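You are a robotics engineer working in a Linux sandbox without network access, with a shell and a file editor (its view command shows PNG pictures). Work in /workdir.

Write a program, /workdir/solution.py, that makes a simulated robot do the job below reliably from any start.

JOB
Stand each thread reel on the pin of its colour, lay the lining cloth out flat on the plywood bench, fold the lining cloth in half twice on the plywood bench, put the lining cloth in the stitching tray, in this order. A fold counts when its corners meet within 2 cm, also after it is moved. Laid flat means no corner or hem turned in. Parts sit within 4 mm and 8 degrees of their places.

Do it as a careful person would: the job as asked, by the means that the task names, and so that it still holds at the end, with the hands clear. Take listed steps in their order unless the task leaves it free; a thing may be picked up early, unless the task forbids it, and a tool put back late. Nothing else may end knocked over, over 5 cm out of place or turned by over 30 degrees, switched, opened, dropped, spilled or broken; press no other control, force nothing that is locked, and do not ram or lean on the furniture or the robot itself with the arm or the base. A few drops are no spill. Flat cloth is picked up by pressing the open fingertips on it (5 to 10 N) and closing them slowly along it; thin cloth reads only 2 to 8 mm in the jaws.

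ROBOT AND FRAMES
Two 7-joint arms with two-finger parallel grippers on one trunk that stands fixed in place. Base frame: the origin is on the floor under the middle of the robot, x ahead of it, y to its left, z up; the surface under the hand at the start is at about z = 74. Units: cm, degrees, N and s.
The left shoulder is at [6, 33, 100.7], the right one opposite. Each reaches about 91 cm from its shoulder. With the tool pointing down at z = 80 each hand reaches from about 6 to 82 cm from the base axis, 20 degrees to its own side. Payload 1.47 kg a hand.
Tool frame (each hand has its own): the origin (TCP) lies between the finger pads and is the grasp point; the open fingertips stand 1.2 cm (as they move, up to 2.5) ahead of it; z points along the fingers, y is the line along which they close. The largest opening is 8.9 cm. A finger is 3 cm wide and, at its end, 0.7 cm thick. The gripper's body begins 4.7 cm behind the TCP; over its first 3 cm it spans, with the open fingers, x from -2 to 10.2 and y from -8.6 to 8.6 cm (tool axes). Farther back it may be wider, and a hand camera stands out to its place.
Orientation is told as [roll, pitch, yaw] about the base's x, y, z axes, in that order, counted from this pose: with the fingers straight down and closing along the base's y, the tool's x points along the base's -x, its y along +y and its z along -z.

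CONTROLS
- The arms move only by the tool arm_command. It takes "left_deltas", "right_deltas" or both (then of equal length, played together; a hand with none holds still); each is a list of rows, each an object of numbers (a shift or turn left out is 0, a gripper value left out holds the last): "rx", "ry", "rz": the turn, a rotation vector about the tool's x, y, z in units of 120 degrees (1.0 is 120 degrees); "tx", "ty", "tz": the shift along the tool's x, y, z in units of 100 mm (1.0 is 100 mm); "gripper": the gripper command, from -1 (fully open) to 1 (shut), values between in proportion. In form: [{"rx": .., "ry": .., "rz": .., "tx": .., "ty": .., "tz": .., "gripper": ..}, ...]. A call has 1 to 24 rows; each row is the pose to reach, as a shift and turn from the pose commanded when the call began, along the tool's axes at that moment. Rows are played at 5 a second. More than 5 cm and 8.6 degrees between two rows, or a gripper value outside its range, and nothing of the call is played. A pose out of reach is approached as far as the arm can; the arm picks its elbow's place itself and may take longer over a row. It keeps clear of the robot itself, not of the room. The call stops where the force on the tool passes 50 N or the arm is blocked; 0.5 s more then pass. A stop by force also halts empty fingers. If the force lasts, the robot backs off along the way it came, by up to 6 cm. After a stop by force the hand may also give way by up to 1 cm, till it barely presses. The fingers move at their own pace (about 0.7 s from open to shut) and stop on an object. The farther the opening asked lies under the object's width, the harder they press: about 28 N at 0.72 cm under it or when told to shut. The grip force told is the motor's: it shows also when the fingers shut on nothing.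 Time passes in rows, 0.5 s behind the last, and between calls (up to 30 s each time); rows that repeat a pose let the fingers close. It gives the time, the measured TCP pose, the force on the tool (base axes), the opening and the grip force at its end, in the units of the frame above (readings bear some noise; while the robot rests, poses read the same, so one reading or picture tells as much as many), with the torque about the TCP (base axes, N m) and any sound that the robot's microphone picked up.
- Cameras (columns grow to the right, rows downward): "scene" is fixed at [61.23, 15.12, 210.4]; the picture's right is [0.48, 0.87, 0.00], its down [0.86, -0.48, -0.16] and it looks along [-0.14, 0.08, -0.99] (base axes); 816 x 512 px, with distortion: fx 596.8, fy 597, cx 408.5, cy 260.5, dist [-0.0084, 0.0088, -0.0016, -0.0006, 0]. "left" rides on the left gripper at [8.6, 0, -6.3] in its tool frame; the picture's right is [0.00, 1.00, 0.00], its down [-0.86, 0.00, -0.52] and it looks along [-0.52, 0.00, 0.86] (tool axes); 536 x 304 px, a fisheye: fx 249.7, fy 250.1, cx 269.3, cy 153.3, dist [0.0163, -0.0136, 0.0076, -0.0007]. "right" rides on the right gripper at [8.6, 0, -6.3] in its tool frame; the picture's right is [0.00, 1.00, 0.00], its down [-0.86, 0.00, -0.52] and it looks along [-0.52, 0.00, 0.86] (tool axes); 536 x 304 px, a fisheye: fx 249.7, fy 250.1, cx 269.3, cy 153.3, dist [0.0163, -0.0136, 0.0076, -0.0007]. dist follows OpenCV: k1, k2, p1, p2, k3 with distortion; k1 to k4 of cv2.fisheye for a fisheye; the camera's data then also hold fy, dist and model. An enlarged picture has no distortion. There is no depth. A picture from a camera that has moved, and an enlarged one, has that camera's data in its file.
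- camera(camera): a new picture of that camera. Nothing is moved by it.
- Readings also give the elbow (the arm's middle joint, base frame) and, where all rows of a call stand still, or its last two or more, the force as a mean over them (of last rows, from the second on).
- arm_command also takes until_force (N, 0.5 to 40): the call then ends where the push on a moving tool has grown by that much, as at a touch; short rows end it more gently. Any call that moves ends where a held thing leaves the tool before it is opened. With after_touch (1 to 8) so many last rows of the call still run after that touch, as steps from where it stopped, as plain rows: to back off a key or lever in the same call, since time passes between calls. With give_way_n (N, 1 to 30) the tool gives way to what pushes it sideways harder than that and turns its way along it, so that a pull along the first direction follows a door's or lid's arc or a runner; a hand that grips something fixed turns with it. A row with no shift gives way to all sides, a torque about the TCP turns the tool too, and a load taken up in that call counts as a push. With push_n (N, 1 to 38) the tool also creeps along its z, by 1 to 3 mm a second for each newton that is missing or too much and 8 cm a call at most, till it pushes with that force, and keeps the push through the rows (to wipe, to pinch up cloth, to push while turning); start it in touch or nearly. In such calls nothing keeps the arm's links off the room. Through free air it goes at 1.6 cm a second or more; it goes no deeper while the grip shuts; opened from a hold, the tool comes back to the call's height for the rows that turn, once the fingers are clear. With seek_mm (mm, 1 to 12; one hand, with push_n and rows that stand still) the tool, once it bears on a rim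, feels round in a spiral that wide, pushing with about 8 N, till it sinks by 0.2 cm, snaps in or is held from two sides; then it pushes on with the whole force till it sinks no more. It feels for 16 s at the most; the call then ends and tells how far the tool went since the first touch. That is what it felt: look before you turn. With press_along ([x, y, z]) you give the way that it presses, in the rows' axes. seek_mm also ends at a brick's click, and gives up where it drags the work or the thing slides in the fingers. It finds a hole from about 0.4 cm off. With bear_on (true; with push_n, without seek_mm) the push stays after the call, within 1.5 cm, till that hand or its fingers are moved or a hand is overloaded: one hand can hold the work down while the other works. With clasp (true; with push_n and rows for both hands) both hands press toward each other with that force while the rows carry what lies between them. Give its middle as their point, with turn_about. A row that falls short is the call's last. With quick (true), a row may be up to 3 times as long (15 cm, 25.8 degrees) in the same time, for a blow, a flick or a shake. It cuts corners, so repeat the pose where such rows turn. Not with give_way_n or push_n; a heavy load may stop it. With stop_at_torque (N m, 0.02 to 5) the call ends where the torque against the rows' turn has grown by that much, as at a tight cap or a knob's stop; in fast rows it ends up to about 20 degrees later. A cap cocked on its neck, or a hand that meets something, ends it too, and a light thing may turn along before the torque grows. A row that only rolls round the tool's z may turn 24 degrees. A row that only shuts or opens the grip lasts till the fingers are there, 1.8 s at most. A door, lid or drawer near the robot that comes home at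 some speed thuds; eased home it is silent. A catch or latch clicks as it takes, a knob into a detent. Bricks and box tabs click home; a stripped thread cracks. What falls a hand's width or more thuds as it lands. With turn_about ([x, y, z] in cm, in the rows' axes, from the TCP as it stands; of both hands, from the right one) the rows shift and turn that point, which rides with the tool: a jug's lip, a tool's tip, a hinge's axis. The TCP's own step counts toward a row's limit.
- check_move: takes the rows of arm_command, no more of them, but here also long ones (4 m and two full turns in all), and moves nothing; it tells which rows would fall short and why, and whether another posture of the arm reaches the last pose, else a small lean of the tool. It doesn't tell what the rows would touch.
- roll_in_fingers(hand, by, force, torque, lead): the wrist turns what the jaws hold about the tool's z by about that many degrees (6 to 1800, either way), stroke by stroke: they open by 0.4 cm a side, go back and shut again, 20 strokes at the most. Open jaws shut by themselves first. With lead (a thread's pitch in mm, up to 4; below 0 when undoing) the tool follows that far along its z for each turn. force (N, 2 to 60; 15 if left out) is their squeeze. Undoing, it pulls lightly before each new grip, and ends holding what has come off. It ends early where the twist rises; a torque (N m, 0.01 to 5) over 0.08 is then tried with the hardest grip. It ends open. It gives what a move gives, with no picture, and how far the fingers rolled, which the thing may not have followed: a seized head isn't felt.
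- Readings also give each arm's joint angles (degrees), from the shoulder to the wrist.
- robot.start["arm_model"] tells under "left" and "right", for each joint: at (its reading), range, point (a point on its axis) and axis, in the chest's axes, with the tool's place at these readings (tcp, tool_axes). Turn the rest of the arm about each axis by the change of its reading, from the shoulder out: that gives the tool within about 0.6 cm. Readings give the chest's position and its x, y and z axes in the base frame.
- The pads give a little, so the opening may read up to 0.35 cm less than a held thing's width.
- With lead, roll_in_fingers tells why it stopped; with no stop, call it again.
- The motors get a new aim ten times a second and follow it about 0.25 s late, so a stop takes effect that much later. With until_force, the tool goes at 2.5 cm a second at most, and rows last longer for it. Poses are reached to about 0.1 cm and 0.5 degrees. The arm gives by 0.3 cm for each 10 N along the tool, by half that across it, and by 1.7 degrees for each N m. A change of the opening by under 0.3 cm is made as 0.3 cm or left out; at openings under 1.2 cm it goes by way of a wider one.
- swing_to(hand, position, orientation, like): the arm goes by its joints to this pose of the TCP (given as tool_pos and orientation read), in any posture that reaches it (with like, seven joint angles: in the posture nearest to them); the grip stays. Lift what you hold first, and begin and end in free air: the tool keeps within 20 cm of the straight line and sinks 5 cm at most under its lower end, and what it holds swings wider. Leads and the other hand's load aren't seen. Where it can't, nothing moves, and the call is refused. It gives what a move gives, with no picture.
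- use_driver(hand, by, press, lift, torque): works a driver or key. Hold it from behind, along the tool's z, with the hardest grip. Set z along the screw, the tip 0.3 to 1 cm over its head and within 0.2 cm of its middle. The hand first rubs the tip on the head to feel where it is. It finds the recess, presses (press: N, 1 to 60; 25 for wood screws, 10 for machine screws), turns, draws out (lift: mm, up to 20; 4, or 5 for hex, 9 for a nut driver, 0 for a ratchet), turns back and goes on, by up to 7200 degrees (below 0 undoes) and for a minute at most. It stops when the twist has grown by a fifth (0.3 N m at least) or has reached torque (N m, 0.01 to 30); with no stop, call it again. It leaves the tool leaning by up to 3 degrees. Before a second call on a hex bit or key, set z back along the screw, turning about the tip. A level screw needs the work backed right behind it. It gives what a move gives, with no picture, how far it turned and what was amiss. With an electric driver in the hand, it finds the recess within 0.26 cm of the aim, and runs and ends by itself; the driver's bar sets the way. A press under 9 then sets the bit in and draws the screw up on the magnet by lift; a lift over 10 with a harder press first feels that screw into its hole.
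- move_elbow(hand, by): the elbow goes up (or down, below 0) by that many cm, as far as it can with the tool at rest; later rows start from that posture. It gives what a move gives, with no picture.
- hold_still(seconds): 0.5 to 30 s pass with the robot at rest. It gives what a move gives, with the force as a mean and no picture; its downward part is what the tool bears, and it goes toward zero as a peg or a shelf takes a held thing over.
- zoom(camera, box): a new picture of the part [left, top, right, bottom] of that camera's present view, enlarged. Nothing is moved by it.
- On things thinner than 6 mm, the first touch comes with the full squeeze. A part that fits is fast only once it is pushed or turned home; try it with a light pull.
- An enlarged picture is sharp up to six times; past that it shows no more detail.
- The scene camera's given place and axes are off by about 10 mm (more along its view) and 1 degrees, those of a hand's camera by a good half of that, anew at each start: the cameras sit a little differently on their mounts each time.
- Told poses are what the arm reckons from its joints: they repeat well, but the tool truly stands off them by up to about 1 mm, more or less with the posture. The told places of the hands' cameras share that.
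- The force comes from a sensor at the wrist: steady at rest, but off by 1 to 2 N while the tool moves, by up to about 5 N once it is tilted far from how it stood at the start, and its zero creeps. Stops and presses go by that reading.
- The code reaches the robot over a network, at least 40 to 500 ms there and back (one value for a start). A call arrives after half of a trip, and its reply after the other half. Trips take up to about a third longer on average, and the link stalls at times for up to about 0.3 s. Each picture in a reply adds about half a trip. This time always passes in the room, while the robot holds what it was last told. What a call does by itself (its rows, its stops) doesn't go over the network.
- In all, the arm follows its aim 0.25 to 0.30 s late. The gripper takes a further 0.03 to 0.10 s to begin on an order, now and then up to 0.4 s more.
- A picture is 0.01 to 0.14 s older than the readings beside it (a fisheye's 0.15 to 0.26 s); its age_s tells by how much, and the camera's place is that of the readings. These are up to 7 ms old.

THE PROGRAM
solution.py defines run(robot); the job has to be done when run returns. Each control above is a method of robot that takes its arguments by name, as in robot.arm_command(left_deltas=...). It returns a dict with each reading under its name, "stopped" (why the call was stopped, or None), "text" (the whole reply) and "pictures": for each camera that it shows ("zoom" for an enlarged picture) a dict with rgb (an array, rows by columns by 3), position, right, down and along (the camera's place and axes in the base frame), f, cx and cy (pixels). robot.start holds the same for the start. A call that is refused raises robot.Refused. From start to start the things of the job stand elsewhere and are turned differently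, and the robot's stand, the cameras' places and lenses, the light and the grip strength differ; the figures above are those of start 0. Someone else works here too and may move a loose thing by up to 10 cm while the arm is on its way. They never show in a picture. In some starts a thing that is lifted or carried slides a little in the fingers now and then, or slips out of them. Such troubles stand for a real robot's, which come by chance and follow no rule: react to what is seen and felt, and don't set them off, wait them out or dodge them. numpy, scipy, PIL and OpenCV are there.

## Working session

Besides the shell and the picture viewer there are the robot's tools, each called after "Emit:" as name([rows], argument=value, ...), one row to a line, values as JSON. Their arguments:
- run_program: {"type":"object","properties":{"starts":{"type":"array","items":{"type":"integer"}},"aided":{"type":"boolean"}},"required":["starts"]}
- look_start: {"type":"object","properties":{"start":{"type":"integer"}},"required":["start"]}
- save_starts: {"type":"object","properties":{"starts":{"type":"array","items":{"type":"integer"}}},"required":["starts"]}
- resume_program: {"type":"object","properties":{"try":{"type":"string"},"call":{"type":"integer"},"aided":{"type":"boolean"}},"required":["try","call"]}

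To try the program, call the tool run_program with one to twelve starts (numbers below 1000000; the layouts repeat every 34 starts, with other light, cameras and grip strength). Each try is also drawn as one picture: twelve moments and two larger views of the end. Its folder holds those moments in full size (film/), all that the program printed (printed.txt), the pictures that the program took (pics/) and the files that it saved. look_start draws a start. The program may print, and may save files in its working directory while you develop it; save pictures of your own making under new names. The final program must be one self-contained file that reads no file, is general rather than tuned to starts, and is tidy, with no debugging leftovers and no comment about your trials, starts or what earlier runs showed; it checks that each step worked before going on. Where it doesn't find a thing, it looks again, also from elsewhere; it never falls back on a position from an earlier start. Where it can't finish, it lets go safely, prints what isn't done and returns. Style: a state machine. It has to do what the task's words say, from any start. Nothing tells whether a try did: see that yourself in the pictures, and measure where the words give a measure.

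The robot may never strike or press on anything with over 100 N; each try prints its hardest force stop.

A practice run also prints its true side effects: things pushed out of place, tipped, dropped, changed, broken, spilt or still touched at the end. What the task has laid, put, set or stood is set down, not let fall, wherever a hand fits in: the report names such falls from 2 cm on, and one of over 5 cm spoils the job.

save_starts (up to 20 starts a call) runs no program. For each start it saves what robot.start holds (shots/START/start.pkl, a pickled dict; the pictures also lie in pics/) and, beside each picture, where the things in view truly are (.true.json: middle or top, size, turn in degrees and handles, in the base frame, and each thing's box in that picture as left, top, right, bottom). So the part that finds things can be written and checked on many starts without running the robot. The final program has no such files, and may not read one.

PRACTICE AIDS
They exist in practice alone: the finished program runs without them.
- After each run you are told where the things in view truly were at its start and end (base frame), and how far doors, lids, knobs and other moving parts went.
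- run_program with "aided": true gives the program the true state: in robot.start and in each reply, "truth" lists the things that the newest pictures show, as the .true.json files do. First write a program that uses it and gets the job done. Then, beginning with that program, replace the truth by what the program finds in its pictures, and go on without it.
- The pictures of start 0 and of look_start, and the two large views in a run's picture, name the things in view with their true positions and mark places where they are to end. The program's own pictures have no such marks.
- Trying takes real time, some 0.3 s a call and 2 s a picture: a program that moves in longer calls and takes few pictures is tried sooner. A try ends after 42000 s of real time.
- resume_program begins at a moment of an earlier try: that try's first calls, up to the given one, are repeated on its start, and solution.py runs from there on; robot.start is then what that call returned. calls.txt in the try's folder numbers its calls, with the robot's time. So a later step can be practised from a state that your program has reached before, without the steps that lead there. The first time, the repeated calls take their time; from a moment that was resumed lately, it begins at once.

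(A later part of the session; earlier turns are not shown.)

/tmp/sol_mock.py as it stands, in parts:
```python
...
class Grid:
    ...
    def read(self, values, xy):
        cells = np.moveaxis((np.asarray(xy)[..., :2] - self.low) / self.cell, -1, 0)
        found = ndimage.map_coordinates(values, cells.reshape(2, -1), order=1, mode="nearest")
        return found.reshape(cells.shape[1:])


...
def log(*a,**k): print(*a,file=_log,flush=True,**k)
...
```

```bash
cd /workdir/dev; cat > fin.py <<'EOF'
import sys,re,glob,numpy as np
for d in sorted(glob.glob('/workdir/runs/1[01][0-9]_*')):
    try: L=open(d+'/log.txt').read().split('\n')
    except: continue
    st=None;o=[];last=None;base=None
    for l in L:
        if l.startswith('STATE'):
            n=l.split()[1]
            if n!='look_at_cloth':
                st=n
                if n=='lift_cloth' and o: print(d.split('/')[-1],*o,'RELIFT'); o=[]
        elif l.startswith('  PINCH') and st=='put_in_tray': o.append(f'| a{last} edge {float(l.split("[")[1].split()[0])-0.8:.2f} w'+l.split()[-1])
        elif l.startswith('  NOTE jaw'):
            m=re.search(r'over (\S+) S (\S+) up \[([^\]]*)\]',l)
            if m: o.append(f'ov{m[1]} up{min(map(float,m[3].split())):.1f}')
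        elif l.startswith('  MISFIT'): mis=l.split()[3]
        elif l.startswith('  LOOK'):
            m=re.search(r'#(\d+) area (\d+) .*uneven (\S+) folds (\S+) stuck \d+ (.*)',l); t=eval(m[5]); a=int(m[2])
            if st in('pat_ends','fold_again'): base=a
            last=f'{a/base:.3f}' if base else a
            if t and o and st in('put_in_tray','pat_in_tray','stroke_corner'):
                C=np.array(t[1]); o.append(f'[{last} m{mis} S{np.linalg.norm(C[:,None]-C,axis=2).max():.1f}]')
    if o: print(d.split('/')[-1],*o)
EOF
python fin.py | cut -c1-260 | tail -90
```

```text
Traceback (most recent call last):
  File "/workdir/dev/fin.py", line 22, in <module>
    C=np.array(t[1]); o.append(f'[{last} m{mis} S{np.linalg.norm(C[:,None]-C,axis=2).max():.1f}]')
                                           ^^^
NameError: name 'mis' is not defined. Did you mean: 'min'?
```

```bash
cd /workdir; grep -n -B12 -A3 "SETBACK" runs/114_start245/log.txt | cut -c1-230 | head -70; tail -8 runs/114_start253/log.txt | cut -c1-200
```

```text
298-      C 22.5,-14.9,74.1 59.7,-16.5,74.6 61.0,26.2,74.1 23.7,27.6,75.0 0.99 75.0
299-  #163 [410.4s real 752 cpu 22] arm_c  L [ 24.79 -13.66  76.38] h-3 l[-0. -0.] w5.57 F[0.9 0.8 3.9] T[ 0.12 -0.09 -0.  ] R [ 59.   -14.01  76.64] h37 l[-12. -10.] w5.47 F[-0.2  0.   3.1] T[ 0.07  0.09 -0.02]
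300-      C 22.5,-14.9,74.1 59.7,-16.5,74.6 61.0,26.2,74.1 23.7,27.6,75.0 0.99 75.0
301-  #164 [411.5s real 755 cpu 22] arm_c  L [ 24.79 -13.69  76.36] h-3 l[-0. -0.] w5.6 F[0.1 1.6 9.1] T[ 0.31 -0.13 -0.02] R [ 59.01 -13.88  76.53] h37 l[-12.  -9.] w5.57 F[-3.2 -0.2  7.3] T[ 0.16  0.12 -0.12]
302-      C 22.5,-14.9,74.1 59.8,-16.5,74.6 61.0,26.2,74.1 23.7,27.6,75.0 0.99 75.0
303-  #165 [415.6s real 770 cpu 22] arm_c  L [ 24.9  -10.86  76.73] h-3 l[-0. -0.] w1.2 F[ 0.3 -0.3  0.3] T[ 0.01 -0.07 -0.  ] R [ 57.29 -11.77  76.92] h37 l[-13. -10.] w0.21 F[-0.6 -0.2 -0.4] T[-0.    0.07  0.01]
304-      C 22.9,-11.2,74.1 56.2,-12.8,74.7 61.0,26.2,74.1 23.7,27.3,75.0 0.94 75.9
305-  PINCH right spot [ 56.79 -12.17] in 127 ridge False open 5.5 F 10.0 h37 lean [-13. -10.] -> w 0.21
306-  PINCH left spot [ 24.86 -10.84] in 86 ridge False open 5.5 F 10.0 h-4 lean [ 0. -0.] -> w 1.2
307-  #166 [420.6s real 789 cpu 22] arm_c  L [ 54.    20.74 124.61] h-90 l[ 6. -1.] w0.0 F[ 0.4  0.2 -0.1] T[-0.05  0.04 -0.02] R [ 53.89  -9.47 124.65] h-50 l[11.  5.] w0.21 F[-0.5 -0.3 -0.6] T[ 0.08  0.02 -0.02]
308-        stopped in row 19 (left hand): the held thing left the tool; the commanded pose is now the measured one
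309-      C 47.1,-19.5,92.1 53.6,-8.7,122.0 48.6,-30.0,91.2 58.5,-17.1,74.4 0.19 123.6
310:SETBACK stopped in row 19 (left hand): the held thing left the tool; the commanded pose is now the measured one
311-STATE recover_cloth
312-STATE lay_cloth
313-  #167 [423.7s real 800 cpu 22] swing  L [ 35.58  38.23 100.97] h-5 l[0. 0.] w0.0 F[0.3 0.3 0. ] T[-0.05 -0.05 -0.02] dq 100 off 0.5
--
339-      C 61.5,11.5,74.1 31.6,6.8,74.1 59.4,-5.1,74.1 73.9,2.1,74.1 0.42 78.0
340-  #182 [464.8s real 885 cpu 24] arm_c  L [72.75  7.26 76.82] h108 l[  5. -16.] w5.04 F[0.3 0.  2.9] T[ 0.12  0.02 -0.05] R [61.74 -2.19 76.46] h8 l[0. 0.] w5.04 F[-1.1 -0.7  4.4] T[ 0.04  0.02 -0.01]
341-      C 61.5,11.5,74.1 31.7,6.6,74.2 59.4,-5.1,74.0 73.9,2.2,74.1 0.42 78.0
342-  #183 [465.9s real 891 cpu 24] arm_c  L [72.78  7.26 76.79] h108 l[  5. -16.] w5.07 F[-0.9  0.5  6.4] T[ 0.26  0.05 -0.07] R [61.79 -2.14 76.44] h8 l[0. 0.] w5.07 F[-2.2 -1.3  7.3] T[ 0.01 -0.06 -0.02]
343-      C 61.5,11.5,74.1 31.7,6.5,74.4 59.4,-5.1,74.0 73.9,2.2,74.1 0.42 78.1
344-  #184 [471.5s real 923 cpu 24] arm_c  L [72.55  7.15 77.06] h108 l[  5. -16.] w0.4 F[-1.9 -1.8  1.6] T[ 0.12 -0.09 -0.02] R [61.82 -2.06 76.77] h9 l[0. 0.] w0.29 F[1.7 1.5 1.1] T[0.01 0.13 0.01]
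345-      C 61.5,11.5,74.1 32.8,6.9,74.6 59.0,-3.1,74.0 72.4,1.8,74.1 0.37 78.4
346-  PINCH right spot [61.73 -2.2 ] in 98 ridge True open 5.0 F 10.0 h8 lean [0. 0.] -> w 0.29
347-  PINCH left spot [72.84  6.78] in -162 ridge True open 5.0 F 10.0 h108 lean [  5. -15.] -> w 0.4
348-  #185 [474.5s real 941 cpu 24] arm_c  L [ 63.44  12.46 107.78] h121 l[ 7. -2.] w0.32 F[ 0.5  0.3 -0.1] T[ 0.11 -0.01 -0.  ] R [ 57.22  -4.84 107.62] h56 l[2. 1.] w0.0 F[ 0.  -0.2 -0.3] T[0.03 0.04 0.  ]
349-        stopped in row 10 (right hand): the held thing left the tool; the commanded pose is now the measured one
350-      C 67.6,11.7,74.3 56.1,2.5,75.1 70.9,-0.5,91.5 65.5,9.6,102.0 0.18 107.9
351:SETBACK stopped in row 10 (right hand): the held thing left the tool; the commanded pose is now the measured one
352-STATE recover_cloth
353-STATE lay_cloth
354-  #186 [477.7s real 958 cpu 24] swing  R [ 21.09 -59.   101.02] h-45 l[0. 0.] w0.0 F[ 0.1  0.1 -0.3] T[-0.01  0.01  0.01] dq 69 off 2.1
--
461-      C 31.7,28.3,75.0 65.2,14.4,74.1 42.3,2.9,74.1 27.7,-8.7,74.1 0.68 78.9
462-  #239 [619.5s real 1370 cpu 29] arm_c  L [62.38 14.46 76.66] h-24 l[15. -7.] w5.57 F[0.2 0.2 3.5] T[-0.18 -0.07 -0.05] R [31.11 25.99 77.35] h28 l[37. 21.] w5.6 F[-1.5 -0.2  9.6] T[0.27 0.06 0.14]
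463-      C 31.7,28.3,75.0 65.1,14.4,74.1 42.3,2.9,74.1 27.7,-8.7,74.1 0.68 78.9
464-  #240 [620.6s real 1374 cpu 29] arm_c  L [62.39 14.37 76.64] h-24 l[15. -7.] w5.6 F[-1.1  0.4  6.7] T[-0.19 -0.14 -0.05] R [31.11 25.99 77.34] h28 l[37. 21.] w5.6 F[-1.6  0.   9.6] T[0.26 0.06 0.14]
465-      C 31.7,28.3,75.0 65.1,14.4,74.1 42.3,2.9,74.1 27.7,-8.7,74.1 0.68 78.9
466-  #241 [624.7s real 1394 cpu 29] arm_c  L [61.08 11.93 77.01] h-24 l[15. -7.] w0.25 F[0.8 0.6 0.8] T[-0.1  -0.04 -0.04] R [32.33 23.58 77.69] h28 l[37. 21.] w0.11 F[-0.5  4.   6.9] T[0.09 0.13 0.07]
467-      C 34.6,24.2,74.0 61.9,11.5,75.6 42.9,2.9,74.1 27.7,-8.7,74.1 0.63 78.7
468-  PINCH right spot [33.75 23.93] in -62 ridge False open 5.5 F 10.0 h28 lean [37. 20.] -> w 0.11
469-  PINCH left spot [61.69 11.65] in -114 ridge False open 5.5 F 10.0 h-24 lean [15. -7.] -> w 0.25
470-  #242 [630.8s real 1420 cpu 29] arm_c  L [ 54.32  20.71 124.42] h89 l[ 6. -1.] w0.25 F[ 0.6  0.3 -0.6] T[ 0.08 -0.06 -0.02] R [ 53.76  -9.08 124.34] h129 l[11.  5.] w0.0 F[ 0.1  0.1 -0.4] T[-0.01 -0.01  0.01]
471-        stopped in row 24 (right hand): the held thing left the tool; the commanded pose is now the measured one
472-      C 53.4,8.9,93.7 54.4,21.0,122.8 59.7,15.0,82.7 49.6,28.0,75.0 0.12 124.2
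473:SETBACK stopped in row 24 (right hand): the held thing left the tool; the commanded pose is now the measured one
474-STATE recover_cloth
475-  #243 [650.3s real 1493 cpu 29] arm_c {'until_force': 8} L [54.28 20.68 78.16] h89 l[ 6. -1.] w0.25 F[0.  0.4 3.4] T[ 0.07 -0.08 -0.02]
476-      C 57.5,11.6,74.1 54.3,21.0,76.6 59.5,24.2,74.4 50.6,23.4,74.4 0.17 80.1
  #233 [572.7s real 1107 cpu 22] arm_c  R [ 55.22 -24.98  91.04] h-88 l[-0.  0.] w0.0 F[ 0.1 -0.2  0.9] T[ 0.   -0.02  0.01]
      C 56.4,-23.5,75.3 56.1,-27.0,74.7 56.9,-25.7,74.7 56.3,-23.1,74.9 0.25 76.9
STATE look_at_cloth
  #234 [576.0s real 1110 cpu 22] swing  R [ 21.01 -58.93 101.01] h-45 l[ 0. -0.] w0.0 F[-0.3  0.1  0.8] T[0.03 0.04 0.01] dq 110 off 1.8
  #235 camera scene
  #236 zoom scene
  MISFIT 22.73 16.83 1.23 bare -13.7
DONE
```

```bash
cd /workdir/dev; sed -i 's/st=None;o=\[\];last=None;base=None/st=None;o=[];last=None;base=None;mis="?"/' fin.py; python fin.py | cut -c1-240 | tail -90; sed -n 285,298p ../runs/114_start245/log.txt | cut -c1-220
```

```text
100_start9 | a0.973 edge 25.69 w0.33 ov2.7 up0.9 [0.988 m? S2.2] [1.000 m? S2.2]
103_start9 | a0.983 edge 24.59 w0.33 ov2.5 up1.5 [0.978 m? S1.8] [0.978 m? S1.7]
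104_start8 | a0.978 edge 24.54 w0.33 ov2.4 up1.8 [0.976 m0.34 S0.7]
106_start13 | a0.995 edge 24.38 w0.33 ov1.8 up-1.5 [1.190 m? S30.1]
107_start13 | a1.010 edge 24.38 w0.35 ov1.4 up0.8 [1.000 m? S2.1] [1.008 m? S2.1]
110_start10 | a0.832 edge 19.16 w0.09 ov0.9 up-2.6 [0.869 m2.35 S6.4]
110_start18 | a1.007 edge 24.52 w0.43 ov1.6 up0.1 [0.998 m0.83 S1.3]
110_start29 | a0.978 edge 19.33 w0.0 ov1.4 up-1.8 | a0.978 edge 19.33 w0.0 ov1.4 up-1.7 [0.978 m0.46 S0.6] | a0.978 edge 19.33 w0.0 ov1.4 up-1.7 | a0.978 edge 19.33 w0.0 ov1.4 up-1.7 [0.978 m0.46 S0.6] | a0.978 edge 19.33 w0.0 ov1.4 up-1.7 
110_start33 | a0.964 edge 24.36 w0.32 ov1.3 up1.6 [0.966 m0.74 S1.5]
110_start7 | a0.981 edge 19.35 w0.0 ov1.3 up-1.6 | a0.978 edge 19.35 w0.0 ov1.3 up-1.7 [0.978 m0.67 S1.8] | a0.978 edge 19.35 w2.03 ov1.3 up-0.9 [0.978 m0.67 S3.6] | a0.978 edge 19.35 w0.0 ov1.4 up-2.0 [0.981 m0.63 S2.1] | a0.981 edge 19.36
112_start207 | a0.990 edge 19.55 w0.28 ov1.3 up-1.0 [0.988 m0.95 S1.9] | a0.947 edge 19.55 w0.24 ov1.1 up-0.9 [0.942 m1.66 S1.6] | a0.942 edge 19.55 w0.16 ov0.7 up-0.8 [0.942 m1.59 S1.6] | a0.942 edge 19.55 w0.16 ov0.7 up-0.8 [0.947 m1.69 S
112_start207 | a1.002 edge 19.55 w0.32 ov1.2 up1.0 [0.998 m0.60 S0.8]
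112_start210 | a1.005 edge 19.65 w0.31 ov1.2 up-1.4 [0.908 m4.06 S3.4] RELIFT
112_start211 | a0.995 edge 19.45 w0.33 ov0.8 up0.7 [0.983 m0.62 S1.8] | a0.969 edge 19.45 w0.36 ov1.2 up0.7 [0.972 m1.28 S1.3]
112_start218 | a0.986 edge 24.35 w0.32 ov1.6 up0.8 [0.967 m0.42 S1.0]
112_start220 | a0.988 edge 24.55 w0.44 ov1.7 up0.4 [0.981 m0.63 S3.0] [0.926 m3.87 S2.0] [0.926 m3.86 S2.0] RELIFT
112_start220 | a0.983 edge 24.55 w0.44 ov1.6 up1.1 [0.990 m0.40 S0.8]
112_start226 | a0.954 edge 24.55 w0.32 ov1.0 up0.7 [0.986 m0.59 S2.3]
112_start232 | a0.985 edge 19.55 w0.32 ov1.1 up1.1 [0.985 m0.41 S2.0]
112_start233 | a1.010 edge 19.65 w0.36 ov1.0 up0.3 [0.990 m0.34 S1.5]
112_start235 | a0.990 edge 24.55 w0.31 ov1.5 up0.8 [0.988 m0.49 S1.0]
113_start15 | a0.984 edge 19.45 w0.32 ov1.1 up0.0 [0.958 m0.45 S1.7]
113_start216 | a0.990 edge 24.65 w0.33 ov1.6 up-0.0
113_start25 | a0.993 edge 19.35 w0.22 ov1.2 up-2.0 [0.990 m0.89 S2.4] | a0.990 edge 19.35 w0.22 ov0.9 up-2.0 [0.990 m0.93 S2.6] | a0.990 edge 19.35 w0.22 ov1.0 up-2.0 [0.993 m0.92 S2.5] | a0.993 edge 19.35 w0.22 ov1.0 up-1.9 [0.993 m0.97 S2
114_start240 | a0.988 edge 24.55 w0.32 ov1.7 up1.6 [0.993 m0.52 S1.0]
114_start250 | a1.000 edge 24.65 w0.31 ov1.5 up0.4 [0.988 m0.97 S1.4]
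114_start253 | a0.939 edge 19.55 w0.29 ov0.7 up-0.6 [0.949 m1.57 S1.1] | a0.934 edge 19.55 w0.29 ov0.7 up-0.5 [0.922 m1.21 S4.8]
114_start256 | a0.990 edge 24.55 w0.36 ov1.4 up1.2 [0.976 m0.32 S1.1]
114_start260 | a1.000 edge 24.55 w0.31 ov1.6 up0.6 [0.985 m0.34 S0.6]
114_start263 | a0.995 edge 19.25 w0.28 ov1.3 up-0.8 [0.986 m0.72 S0.9] | a0.986 edge 19.25 w0.19 ov0.8 up-0.8 [0.988 m0.73 S1.0] | a0.988 edge 19.25 w0.28 ov1.2 up-0.8 [0.912 m1.70 S3.5] [0.690 m5.20 S3.5] RELIFT
114_start267 | a0.981 edge 19.55 w0.33 ov1.3 up1.2 [0.981 m0.45 S0.8]
114_start270 | a0.985 edge 24.75 w0.36 ov1.0 up1.3 [0.968 m0.95 S0.5]
STATE look_at_cloth
  #156 [389.3s real 727 cpu 15] swing  L [ 35.56  38.2  101.03] h-5 l[-0. -0.] w0.0 F[ 0.2  0.1 -0.2] T[-0.02 -0.04 -0.01] dq 105 off 0.4
  #157 camera scene
  #158 zoom scene
  MISFIT 0.54 15.67 21.51 bare 0.1
  LOOK #158 area 1598 sides [37.16 42.46 37.17 43.01] uneven 0.4 folds 0 stuck 0 (0.99, [[22.5, -14.9, 74.1], [59.7, -16.5, 74.6], [61.0, 26.2, 74.1], [23.7, 27.6, 75.0]])
STATE fold_once
STATE lift_cloth
  #159 [400.4s real 744 cpu 22] swing  R [ 59.  -13.9  91. ] h37 l[-13. -10.] w0.0 F[ 0.1 -0.4 -0.2] T[0.06 0.03 0.  ] dq 75 off 2.4
  #160 [404.0s real 747 cpu 22] swing  L [ 24.62 -13.62  90.98] h-3 l[-0.  0.] w0.0 F[ 0.2  0.2 -0.4] T[-0.03 -0.05 -0.01] dq 128 off 1.4
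  #161 [405.9s real 748 cpu 22] arm_c  L [ 24.86 -13.54  83.21] h-4 l[0. 0.] w5.53 F[ 0.3  0.2 -0.2] T[-0.05 -0.04 -0.01] R [ 58.89 -13.97  83.45] h37 l[-13. -10.] w5.43 F[-0.1 -0.2 -0.2] T[0.02 0.03 0.  ]
      C 22.5,-14.9,74.1 59.7,-16.5,74.6 61.0,26.2,74.1 23.7,27.6,75.0 0.99 75.0
  #162 [408.9s real 750 cpu 22] arm_c {'until_force': 15.0} L [ 24.6  -13.59  77.92] h-3 l[0. 0.] w5.53 F[ 0.3  0.2 -0.2] T[-0.05 -0.04 -0.01] R [ 58.96 -13.96  78.34] h37 l[-13. -10.] w5.43 F[ 0.3 -0.1  0. ] T[ 0.04  0.
      C 22.5,-14.9,74.1 59.7,-16.5,74.6 61.0,26.2,74.1 23.7,27.6,75.0 0.99 75.0
```

```bash
cd /workdir; for d in runs/11[234]_*; do grep -A16 "STATE put_in_tray" $d/log.txt | grep -E "PINCH|NOTE" | paste - - | sed -E "s/.*PINCH (\w+) spot (\[[^]]*\]).*open (....)[0-9]* F 5.0 (.*) -> (w \S+).*over (\S+) S (\S+) up (\[[^]]*\]) x \[ *(\S+).*/${d#runs/} \1 \2 op\3 \4 \5 ov\6 up\8 x\9/"; done; cat dev/dry12.py; sed -n 1,80p src/b_arm.py
```

```text
112_start207 right [20.35 -6.15] op2.19 h90 lean [0. 0.] w 0.28 ov1.3 up[ 0.2  1.6 -1.  -0.3] x-2.3
112_start207 right [20.35 -1.95] op2.19 h90 lean [0. 7.] w 0.24 ov1.1 up[-0.1  1.1 -0.9 -0.3] x-2.1
112_start207 right [20.35 -1.81] op2.19 h90 lean [0. 7.] w 0.16 ov0.7 up[-0.4  1.  -0.8 -0.6] x-2.5
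112_start207 right [20.35 -1.86] op2.19 h90 lean [0. 7.] w 0.16 ov0.7 up[-0.5  0.9 -0.8 -0.6] x-2.5
112_start207 right [20.35 -1.94] op2.19 h90 lean [0. 7.] w 0.16 ov0.9 up[-0.5  1.2 -0.8 -0.7] x-2.5
112_start207 right [20.35 -1.89] op2.19 h90 lean [0. 7.] w 0.2 ov0.7 up[-0.4  0.9 -0.8 -0.7] x-2.5
112_start207 right [20.35  0.03] op2.19 h90 lean [0. 7.] w 0.32 ov1.2 up[1.3 2.1 2.2 1. ] x-2.2
112_start210 left [20.45 15.57] op2.28 h-90 lean [-0. 28.] w 0.31 ov1.2 up[ 1.1 -1.  -1.4 -0.3] x-1.6
112_start211 right [20.25 -2.28] op2.09 h90 lean [0. 7.] w 0.33 ov0.8 up[0.7 0.9 1.  0.7] x-2.4
112_start211 right [20.25  3.67] op2.09 h90 lean [0. 0.] w 0.36 ov1.2 up[0.8 0.9 1.1 0.7] x-2.5
112_start218 right [25.15 -6.27] op2.72 h90 lean [-0. -7.] w 0.32 ov1.6 up[1.8 0.8 1.1 1.4] x-2.2
112_start220 right [25.35  1.16] op2.81 h90 lean [ -0. -16.] w 0.44 ov1.7 up[1.9 0.4 0.6 1.4] x-1.9
112_start220 right [25.35  2.22] op2.74 h90 lean [0. 0.] w 0.44 ov1.6 up[1.5 1.6 1.9 1.1] x-2.4
112_start226 right [25.35 13.49] op2.25 h90 lean [0. 7.] w 0.32 ov1.0 up[0.9 0.7 1.6 0.9] x0.7
112_start232 right [20.35  9.92] op2.19 h90 lean [0. 7.] w 0.32 ov1.1 up[2.1 1.1 1.4 1.8] x-1.5
112_start233 right [20.45 -2.04] op2.28 h90 lean [0. 7.] w 0.36 ov1.0 up[0.5 1.7 1.6 0.3] x-2.7
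112_start235 right [25.35 -8.27] op2.67 h90 lean [-0. -7.] w 0.31 ov1.5 up[1.4 0.8 1.5 1.5] x-2.1
113_start15 right [20.25 -7.34] op2.09 h90 lean [-0. -7.] w 0.32 ov1.1 up[1.8 0.  0.2 1. ] x-1.5
113_start216 right [ 25.45 -10.85] op2.68 h90 lean [ -0. -16.] w 0.33 ov1.6 up[ 1.8  1.5  0.9 -0. ] x-2.6
113_start25 right [ 20.15 -12.6 ] op2.00 h90 lean [ -0. -16.] w 0.22 ov1.2 up[ 0.4 -2.  -1.8  0.3] x-1.8
113_start25 right [ 20.15 -12.79] op2.00 h90 lean [ -0. -16.] w 0.22 ov0.9 up[ 0.3 -2.  -1.8 -0.1] x-1.5
113_start25 right [ 20.15 -12.78] op2.00 h90 lean [ -0. -16.] w 0.22 ov1.0 up[ 0.2 -2.  -1.8  0.1] x-1.5
113_start25 right [ 20.15 -12.78] op2.00 h90 lean [ -0. -16.] w 0.22 ov1.0 up[ 0.3 -1.9 -1.8  0.1] x-1.4
113_start25 right [ 20.15 -12.79] op2.00 h90 lean [ -0. -16.] w 0.22 ov0.9 up[ 0.4 -1.9 -1.8 -0.1] x-1.3
114_start240 right [25.35 -6.24] op2.81 h90 lean [-0. -7.] w 0.32 ov1.7 up[1.8 1.9 2.3 1.6] x-1.9
114_start250 right [25.45 -9.96] op2.68 h90 lean [ -0. -16.] w 0.31 ov1.5 up[0.7 0.9 1.6 0.4] x-2.3
114_start253 right [20.35 -7.8 ] op2.17 h90 lean [-0. -7.] w 0.29 ov0.7 up[ 0.  -0.2 -0.6  0.1] x-3.2
114_start253 right [20.35 -7.74] op2.10 h90 lean [-0. -7.] w 0.29 ov0.7 up[ 0.2 -0.3 -0.5  0.2] x-3.1
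114_start256 right [25.35 -7.59] op2.59 h90 lean [0. 0.] w 0.36 ov1.4 up[1.5 1.5 1.9 1.2] x-2.
114_start260 right [25.35 -9.04] op2.74 h90 lean [ -0. -16.] w 0.31 ov1.6 up[0.9 1.4 1.5 0.6] x-2.3
114_start263 right [ 20.05 -10.85] op1.91 h90 lean [ -0. -16.] w 0.28 ov1.3 up[-0.8 -0.2  0.  -0.6] x-2.5
114_start263 right [ 20.05 -11.05] op1.91 h90 lean [ -0. -16.] w 0.19 ov0.8 up[-0.8 -0.4  0.  -0.6] x-2.4
114_start263 right [20.05 -9.26] op1.91 h90 lean [ -0. -16.] w 0.28 ov1.2 up[-0.8 -0.2  0.  -0.5] x-2.4
114_start267 right [20.35 -0.85] op2.19 h90 lean [0. 7.] w 0.33 ov1.3 up[1.5 1.2 1.4 1.4] x-2.
114_start270 left [25.55 15.6 ] op2.12 h-90 lean [-0. 28.] w 0.36 ov1.0 up[1.6 1.7 2.  1.3] x2.5
"""folds, push and tray on the kinematic mock"""
from why import *
def rect(c,yaw,w,d): return G['Frame'](np.array(c),yaw).place([(0,-w/2),(d,-w/2),(d,w/2),(0,w/2)])
if __name__=='__main__':
  for n in map(int,sys.argv[1:]):
    m,j,p,C0=dry_job(n,.3); C=C0[:,:2]; out=[n,f'{p.corner[0]:.0f}']; t0=time.process_time(); stretchy(j); T=[0]
    if os.environ.get('WIDE'): C=rect(j.places_to_lay(43)[0].centre,j.places_to_lay(43)[0].yaw,43,37.1)
    def lap(): t=time.process_time(); d=t-max(T[0],t0); T[0]=t; return f'({d:.0f}s)'
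    tk=j.take; taken=[]; j.take=lambda r:(taken.append(r),tk(r))[1]
    sl=j.slide; j.slide=lambda r:(taken.append(r),sl(r))[1]
    hr=j.hang_routes; H=[]; j.hang_routes=lambda *a:(H.append(a),hr(*a))[1]
    HOW={}; KEEP=[]; tr=j.tray_route; j.tray_route=lambda l,*c:(KEEP.append(tr(l,*c)),HOW.__setitem__(id(KEEP[-1]),c),KEEP[-1])[2]
    def info(): r=taken[-1][0]; return f'{r.hand[0]} l{length(r.note[1].lean):.0f} room{r.room:.1f}'
    try:
        j.cloth=outline(C); park(p); ap=j.approach; A=[]; j.approach=lambda r:(A.append(r),ap(r))[1]; j.pat_corners(); out.append('pat'+''.join(r[0].hand[0] for r in A)+lap()); park(p)
        if j.fold_once()!=j.look_at_cloth: raise G['Setback']('NOFOLD')
        _,fr,half,draped=H[-1]; S=fr.place(G['rectangle'](-half,half))
        out.append(f'f1{"T" if abs(_[0].sweep[1])>.7 else ""}{"D" if draped else ""} n{len(H)} {fr.centre.round()}/{fr.yaw:.0f} free{p.bare(fr.place(G["filling"](-half,half))).min():.0f}'+lap())
        for first in eval(os.environ.get("FIRST","(0,1)")):
          try:
            j.cloth=outline(S); park(p); j.tries['pinches']=first; j.tries['pushes']=0; j.packet=None; j.ridge=0.1
            if j.fold_again()!=j.look_at_cloth: raise G['Setback']('NOF2')
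            s=fr.local(taken[-1][0].note[0].spot)[0]; r=taken[-1][0]; out.append(f'f2 {s:.0f} '+info()+f' L{length(r.keys[-2].lean):.0f} s{length(r.keys[-2].pos-r.keys[-3].pos):.0f}')
            C=fr.place(G['rectangle']((-half[0],-half[1]),(0,half[1])) if s>0 else G['rectangle']((0,-half[1]),half))
            j.toward_fold=-taken[-1][0].note[0].sweep; j.holding={}; j.cloth=outline(C); park(p); j.cloth=outline(C); park(p)
            while (nx:=j.push_to_edge())==j.look_at_cloth:
                r=taken[-1][0]; d=(r.keys[2].pos-r.keys[1].pos)[:2]; d=d-(.3+.5+j.cloth.unevenness if d@j.toward_fold>0 else 1.5+j.cloth.unevenness)*G['unit'](d); C=C+d; out.append(f'p{d.round()}o{r.note[0].opening:.0f}')
                j.cloth=outline(C); park(p)
            if nx!=j.put_in_tray: raise G['Setback'](f'NOPUSH {C.mean(0).round()}')
            j.put_in_tray()
            r=taken[-1][0]; y=j.routes[1]; out.append(f"D{r.note[0].cant:.0f} "+info()+f' y{r.note[0].spot[1]:.0f} {HOW[id(y)]} L{length(y.keys[-3].lean):.0f} s{length(y.keys[-3].pos-y.keys[-4].pos):.0f} r{y.room:.1f}'+lap())
          except G['Setback'] as e: out.append(repr(e)); j.holding={}
    except G['Setback'] as e: out.append(repr(e))
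    print(*out,sep=' | ',flush=True)


# ---------------------------------------------------------------- arm model

# The stretched right arm, seen from its shoulder; the left one is its mirror image.
JOINT_POINTS = np.array([[0, 0, 0], [0, 0, 0], [0, 0, 29.3], [5.25, 0, 29.3],
                         [-2.5, 0, 63.55], [-2.5, 0, 63.55], [-10.1, 0, 73.25]])
TCP_POINT = np.array([-10.1, 0, 88.25])
JOINT_LOW = np.array([-168, -62, -80, 22, -168, -88, -168])
JOINT_HIGH = np.array([168, 112, 80, 172, 168, 170, 168])
# Balls that cover the links: link, middle, radius.
ARM_BALLS = np.array([
    [0, 0, 0, -14, 6.5], [0, 0, 0, -6, 6.5], [1, 0, 6, 0, 7], [1, 0, 5, 9, 6], [1, 0, 0, 17, 6], [2, 2, 1, 24, 6], [2, 5.25, 2, 29.3, 6],
    [3, 5.25, -7, 29.3, 6], [3, 1, -7, 34, 5.5], [3, -2.5, -4, 38, 5.5], [3, -2.5, 0, 42, 5.5],
    [4, -2.5, 0, 48, 5], [4, -2.5, -3.5, 54, 4], [4, -2.5, -6, 59, 4], [4, -2.5, -5, 63.55, 5],
    [5, -2.5, 0, 63.55, 5], [5, -2.5, 5, 63.55, 5], [5, -10.1, 4, 63.55, 5], [5, -10.1, 0, 64.5, 5],
    [5, -10.1, 0, 70, 5]])
UPPER_ARM = 10  # so many of them reach to just past the elbow
# Balls that cover the gripper and its camera, in the tool's frame.
HAND_BALLS = np.array([
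    [0, 0, -13, 4.2], [0, 2.6, -9.5, 3], [0, -2.6, -9.5, 3], [0, 0, -6.7, 2.2],
    [5.5, 0, -12, 1.8], [8.8, 0, -10, 1.8], [9.0, 1.0, -7.0, 2.2], [9.0, -1.0, -7.0, 2.2], [-4, 0, -13, 3.2]])
# The same for a finger: x, out from its pad, back from its tip, radius.
FINGER_BALLS = np.array([
    [1.05, 0.35, 0.5, 0.55], [-1.05, 0.35, 0.5, 0.55], [0, 0.35, 0.5, 0.55],
    [0.9, 0.6, 1.9, 0.75], [-0.9, 0.6, 1.9, 0.75], [0.7, 0.9, 3.4, 1.0], [-0.7, 0.9, 3.4, 1.0],
    [0, 1.3, 4.9, 1.5], [0.9, 2.6, 6.2, 1.6], [-0.9, 2.6, 6.2, 1.6]])


@dataclass(frozen=True)
class Pose:
    """A tool pose. heading: the bearing of the camera's side with the fingers down.
    lean: the way in which the fingers are then tipped, as long as the angle in degrees."""
    pos: np.ndarray
    heading: float
    lean: tuple = (0.0, 0.0)

    @cached_property
    def axes(self):
        c, s = way(self.heading)
        upright = np.array([[c, s, 0.0], [s, -c, 0.0], [0.0, 0.0, -1.0]])
        return turning([self.lean[1], -self.lean[0], 0.0]) @ upright

    @staticmethod
    def tilted(pos, heading, tilt=0.0):
        return Pose(np.asarray(pos, float), heading, tuple(tilt * way(heading)))

    @staticmethod
    def from_axes(pos, axes):
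        lean = unit(axes[:2, 2]) * math.degrees(math.acos(np.clip(-axes[2, 2], -1, 1)))
        return Pose(np.asarray(pos, float), bearing(axes[:, 0] @ turning([lean[1], -lean[0], 0.0])), tuple(lean))

    def to(self, pos):
        return replace(self, pos=np.asarray(pos, float))

    def shifted(self, by):
        by = np.asarray(by, float)
        return self.to(self.pos + (by if len(by) == 3 else at(by, 0.0)))

    def raised(self, by):
        return self.shifted(by * UP)

    def at_height(self, z):
        return self.to(at(self.pos, z))

    def touching(self, point, opening=0.0):
        """The same turn, with the fingertips over a point and their lowest corner at its height."""
        x, y, z = self.axes.T
        return self.to(point + (1.5 * abs(x[2]) + (opening / 2 + 0.7) * abs(y[2])) * UP - tip_ahead(opening) * z)

    def turned(self, angle, about):
        """Turned about an upright line through a point."""
        turn = turning(angle * UP)
        return Pose(about + turn @ (self.pos - about), self.heading + angle, tuple(turn[:2, :2] @ self.lean))

    def leaning(self, by):
        return replace(self, lean=tuple(np.add(self.lean, by)))

    @property
    def tips(self):
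```

```bash
cd /workdir/dev; cat lk.py | head -30; grep -E "LOOK|PINCH|TRAIL|PLACE" ../runs/114_start238/log.txt | cut -c1-250
```

```text
"""lk.py NNN start#n ... : pictures of looks"""
from lib import *
from PIL import Image
args=[a for a in sys.argv[2:] if '=' not in a]; kw=dict(a.split('=') for a in sys.argv[2:] if '=' in a)
S=int(kw.get('size',330)); C=int(kw.get('cols',6)); ims=[]; VV={}
for a in args:
    st,n=a.split('#'); V=VV.get(st) or VV.setdefault(st,run_views(f'{sys.argv[1]}_start{st}'))
    n=max(k for k in V.ns if k<=int(n) and V.J[k]['control']=='zoom' and V.J[k]['args']['camera']=='scene'); v=V[n]
    g=Grid((15,-70),(105,70),.5); P=g.points(74.2); P=P[largest_patch(cloth_share(v.tones_at(P))>.5)][:,:2]
    c=(P.min(0)+P.max(0))/2; h=(P.max(0)-P.min(0)).max()/2+2
    g=Grid(c-h,c+h,2*h/S); px=np.nan_to_num(v.pixels(g.points(74.2)),nan=-5).astype(np.float32)
    im=cv2.remap(v.rgb,px,None,cv2.INTER_LINEAR)[:S,:S].copy()
    for t in V.J[n].get('truth',[]):
        if t['name']=='lining cloth':
            for p in t['own_corners']: cv2.circle(im,tuple(((np.array(p[:2])-g.low)/g.cell).astype(int)[::-1].tolist()),3,(0,255,255),1)
    im=np.ascontiguousarray(im[::-1,::-1]); cv2.putText(im,a,(S//2-30,S//2),0,.5,(255,255,255),1); ims.append(im)
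while len(ims)%C: ims.append(ims[0]*0)
Image.fromarray(np.vstack([np.hstack(ims[i:i+C]) for i in range(0,len(ims),C)])).save('/workdir/tmp/a.png')
PLACE [ 19.85 -27.  ] Frame(centre=array([53.43,  0.89]), yaw=np.float64(207.3055099466691)) Frame(centre=array([40., 68.]), yaw=np.float64(174.0)) {'pink': array([39.74, 67.96, 80.5 ]), 'blue': array([54.44, 77.26, 79.6 ]), 'white': array([28.73, 56
PLACE [ 19.85 -27.  ] Frame(centre=array([53.43,  0.89]), yaw=np.float64(207.3055099466691)) Frame(centre=array([40., 68.]), yaw=np.float64(174.0)) {'pink': array([39.72, 67.87, 80.5 ]), 'black': array([46.15, 78.05, 79.6 ]), 'blue': array([54.52, 77
  LOOK #68 area 401 sides [23.16 25.04 24.68 17.74] uneven 9.9 folds None stuck 0 (0.26, [[54.3, 44.1, 74.9], [58.1, 34.3, 74.6], [41.0, 28.3, 74.1], [37.5, 48.6, 74.1]])
  PINCH right spot [42.31 28.89] in 44 ridge False open 5.5 F 10.0 h-46 lean [-5.  5.] -> w 0.19
  PINCH left spot [40.65 45.03] in -23 ridge False open 5.5 F 10.0 h67 lean [-3. -6.] -> w 0.19
  TRAIL hands 2 dir 180 run 50 right [30.85 31.61 76.5 ] h-90 l[0. 0.] hung h-90 l[68. 59.] left [30.85 56.39 76.5 ] h90 l[0. 0.] hung h90 l[52. 16.]
  LOOK #88 area 982 sides [29.   30.09 35.72 32.17] uneven 3.1 folds None stuck 0 (0.62, [[64.7, 55.6, 74.4], [60.9, 28.4, 74.1], [28.1, 30.3, 74.3], [28.5, 58.4, 74.1]])
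  PINCH right spot [32.89 27.26] in -32 ridge False open 5.5 F 10.0 h58 lean [0. 0.] -> w 0.19
  PINCH left spot [33.11 57.69] in 7 ridge False open 5.5 F 10.0 h97 lean [-0.  0.] -> w 0.19
  TRAIL hands 2 dir 180 run 46 right [30.85 29.71 76.5 ] h90 l[0. 0.] hung h90 l[67. 60.] left [30.85 58.29 76.5 ] h90 l[0. 0.] hung h90 l[40. 14.]
  LOOK #109 area 1118 sides [33.28 29.66 41.97 32.44] uneven 4.9 folds None stuck 0 (0.7, [[68.6, 54.9, 74.6], [63.5, 31.0, 74.9], [30.3, 26.8, 74.3], [28.2, 59.9, 74.2]])
  PINCH right spot [34.06 29.09] in -3 ridge False open 5.5 F 10.0 h-93 lean [-0. -0.] -> w 0.32
  PINCH left spot [31.64 58.34] in -0 ridge False open 5.5 F 10.0 h90 lean [0. 0.] -> w 1.36
  TRAIL hands 2 dir 180 run 46 right [30.85 29.16 76.5 ] h-90 l[0. 0.] hung h-90 l[68. 59.] left [30.85 58.84 76.5 ] h90 l[0. 0.] hung h90 l[39. 14.]
  LOOK #129 area 1258 sides [32.01 36.1  32.46 41.61] uneven 2.3 folds None stuck 0 (0.78, [[69.5, 60.9, 75.1], [64.3, 29.7, 78.5], [28.7, 25.9, 75.2], [29.9, 60.2, 74.1]])
  PINCH right spot [33.04 26.5 ] in -30 ridge False open 5.5 F 10.0 h60 lean [0. 0.] -> w 0.24
  PINCH left spot [32.77 58.89] in 6 ridge False open 5.5 F 10.0 h96 lean [-0.  0.] -> w 0.19
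  TRAIL hands 2 dir 180 run 46 right [30.85 28.99 76.5 ] h90 l[0. 0.] hung h90 l[68. 59.] left [30.85 59.01 76.5 ] h90 l[0. 0.] hung h90 l[39. 14.]
  LOOK #149 area 1347 sides [40.2  34.8  40.05 31.91] uneven 2.6 folds None stuck 0 (0.85, [[68.6, 60.3, 75.0], [64.8, 23.6, 75.7], [31.0, 25.7, 74.6], [30.5, 60.5, 74.1]])
  PINCH right spot [27.81 29.35] in 156 ridge False open 5.5 F 10.0 h66 lean [0. 0.] -> w 0.24
  PINCH left spot [33.13 58.94] in -3 ridge False open 5.5 F 10.0 h87 lean [0. 0.] -> w 0.29
  TRAIL hands 2 dir 180 run 46 right [30.85 28.73 76.5 ] h90 l[0. 0.] hung h90 l[68. 59.] left [30.85 59.27 76.5 ] h90 l[0. 0.] hung h90 l[39. 15.]
  LOOK #170 area 1290 sides [36.11 34.25 40.25 32.96] uneven 2.7 folds None stuck 0 (0.8, [[67.2, 58.4, 74.4], [60.9, 22.3, 75.5], [28.0, 24.9, 76.2], [30.5, 60.5, 74.3]])
  PINCH right spot [25.25 28.61] in 160 ridge False open 5.5 F 10.0 h70 lean [ 9. 26.] -> w 1.25
  PINCH left spot [61.53 27.61] in 88 ridge False open 5.5 F 10.0 h-2 lean [-7.  0.] -> w 0.19
  TRAIL hands 2 dir 8 run 40 right [67.33 25.47 77.62] h98 l[17. 39.] hung h98 l[17. 39.] left [61.91 64.03 77.05] h138 l[  3. -20.] hung h138 l[  3. -20.]
  LOOK #192 area 1523 sides [40.96 35.03 43.04 37.23] uneven 1.8 folds None stuck 1 (0.94, [[29.4, 61.3, 74.2], [65.0, 64.9, 75.3], [71.4, 25.7, 75.7], [36.9, 21.7, 74.1]])
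  PINCH right spot [38.17 25.95] in 93 ridge False open 5.5 F 10.0 h3 lean [0. 0.] -> w 0.19
  PINCH left spot [68.3  28.65] in 110 ridge False open 5.5 F 10.0 h20 lean [0. 0.] -> w 0.19
  TRAIL hands 2 dir 180 run 46 right [30.85 28.83 76.5 ] h90 l[0. 0.] hung h90 l[68. 59.] left [30.85 59.17 76.5 ] h90 l[0. 0.] hung h90 l[39. 15.]
  LOOK #213 area 1420 sides [34.81 35.97 42.   37.17] uneven 2.3 folds None stuck 0 (0.88, [[61.5, 20.3, 75.2], [68.2, 55.9, 74.1], [26.4, 62.3, 74.9], [28.7, 26.4, 74.2]])
  PINCH right spot [28.8  30.04] in 76 ridge False open 5.5 F 10.0 h-14 lean [-7.  2.] -> w 0.4
  PINCH left spot [61.46 25.77] in 97 ridge False open 5.5 F 10.0 h7 lean [0. 0.] -> w 0.19
  TRAIL hands 2 dir 180 run 46 right [30.85 28.26 76.5 ] h90 l[0. 0.] hung h90 l[68. 59.] left [30.85 59.74 76.5 ] h130 l[0. 0.] hung h130 l[39. 15.]
  LOOK #235 area 1226 sides [36.38 33.24 36.22 34.13] uneven 3.0 folds None stuck 1 (0.76, [[28.0, 60.2, 75.2], [63.5, 61.5, 75.3], [61.0, 31.6, 74.8], [32.3, 28.5, 75.8]])
  PINCH right spot [59.91 30.14] in 141 ridge False open 5.5 F 10.0 h51 lean [18. 22.] -> w 0.4
  PINCH left spot [32.22 29.34] in 90 ridge False open 5.5 F 10.0 h-0 lean [-7.  0.] -> w 0.45
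  TRAIL hands 2 dir 180 run 46 right [30.85 29.64 76.5 ] h-50 l[0. 0.] hung h-50 l[68. 60.] left [30.85 58.36 76.5 ] h-90 l[0. 0.] hung h-90 l[40. 14.]
```

```bash
cd /workdir/dev; python lk.py 114 238#88 238#109 238#129 238#149 238#170 238#192 238#213 238#235 size=300 cols=4; awk '/STATE lay_cloth/{n++} n==4' ../runs/114_start238/log.txt | head -16 | cut -c1-250; grep -n "def reaching" -A16 ../src/b_arm.py
```

```text
STATE lay_cloth
  TRAIL hands 2 dir 180 run 46 right [30.85 28.99 76.5 ] h90 l[0. 0.] hung h90 l[68. 59.] left [30.85 59.01 76.5 ] h90 l[0. 0.] hung h90 l[39. 14.]
  #140 [330.7s real 867 cpu 27] arm_c  L [ 75.52  58.33 118.97] h90 l[40. 14.] w0.19 F[-1.5 -2.4  0.9] T[-0.01 -0.14  0.01] R [ 71.17  27.38 118.64] h90 l[61. 57.] w0.24 F[ 0.2  1.  -1.4] T[ 0.    0.13 -0.02]
        right hand out of reach, approached as far as the arm can: row 6 (row 6: the arm is stretched; short by 4.2 cm and 6.0 degrees)
      C 77.5,58.0,79.9 73.0,22.5,85.1 72.8,26.6,117.1 77.2,60.1,115.7 0.09 120.7
  #141 [332.1s real 874 cpu 27] arm_c  L [ 72.68  58.6  115.78] h90 l[33. 13.] w0.19 F[-1.2 -2.3  0.7] T[-0.08 -0.11  0.01] R [ 71.82  27.19 115.91] h90 l[66. 60.] w0.24 F[-0.1  0.9 -0.8] T[ 0.07  0.09 -0.01]
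        right hand out of reach, approached as far as the arm can: row 2 (row 2: the arm is stretched; short by 1.1 cm and 2.0 degrees)
      C 73.7,56.9,76.3 76.3,22.5,82.8 73.5,26.4,114.4 73.8,60.3,112.4 0.11 118.1
  #142 [355.4s real 983 cpu 27] arm_c {'until_force': 15.0} L [30.88 59.1  78.89] h90 l[-0.  0.] w0.19 F[-0.4 -0.1  0.4] T[-0.1  0.  -0. ] R [30.86 29.12 78.98] h90 l[-0.  0.] w0.24 F[ 0.  -0.3 -0.3] T[-0.02  0.05  0.01]
      C 68.6,60.4,75.0 64.8,23.6,75.8 30.9,27.0,78.0 31.5,60.2,74.9 0.8 78.5
  #143 [357.6s real 991 cpu 27] arm_c  L [30.89 59.11 78.89] h90 l[0. 0.] w6.0 F[-0.5  0.   0.4] T[-0.08  0.   -0.  ] R [30.83 29.11 78.95] h90 l[-0.  0.] w5.95 F[-0.2 -0.1  0. ] T[-0.02  0.02 -0.01]
      C 68.6,60.3,75.0 64.8,23.6,75.7 32.2,25.8,76.1 30.5,60.5,74.1 0.84 78.0
  #144 [359.2s real 995 cpu 27] arm_c  L [28.58 59.06 91.01] h90 l[-0.  0.] w6.0 F[-0.5  0.7  0.6] T[-0.07 -0.1  -0.01] R [28.57 28.95 90.9 ] h90 l[0. 0.] w5.95 F[-0.6 -0.7 -0.9] T[-0.09  0.09 -0.01]
      C 68.6,60.3,75.0 64.8,23.6,75.7 31.0,25.7,74.6 30.5,60.5,74.1 0.85 77.1
STATE look_at_cloth
  #145 [361.2s real 996 cpu 27] swing  L [ 21.02  58.97 101.  ] h45 l[ 0. -0.] w6.0 F[-0.6  0.3  0.4] T[-0.09  0.02  0.  ] dq 57 off 1.9
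163:    def reaching(self, point, heading, lean=(0.0, 0.0)):
164-        """The pose with the shut fingertips at a point; it leans outward or inward as far as the reach demands."""
165-        for more in sorted(range(-60, 91, 6), key=abs):
166-            pose = Pose(point, heading, lean).leaning(more * way(self.outward(point))).touching(point)
167-            radius, height = self.wrist(pose.pos[None], pose.axes[None])[2:]
168-            if radius[0] > 23.0 and np.hypot(radius, height)[0] < 62.0:
169-                break
170-        return pose
171-
172-    def solve(self, poses, swivel=0.0):
173-        """Elbow-up postures for poses, and which of them are reached within the joints' ranges."""
174-        pos = np.array([p.pos for p in poses])
175-        axes = np.array([p.axes for p in poses])
176-        out, tilt, radius, height = self.wrist(pos, axes)
177-        span = np.clip(np.hypot(radius, height), 12.0, 63.5)
178-        upper, fore = 29.77, 35.12
179-        shoulder = np.degrees(np.arctan2(radius, height)
```

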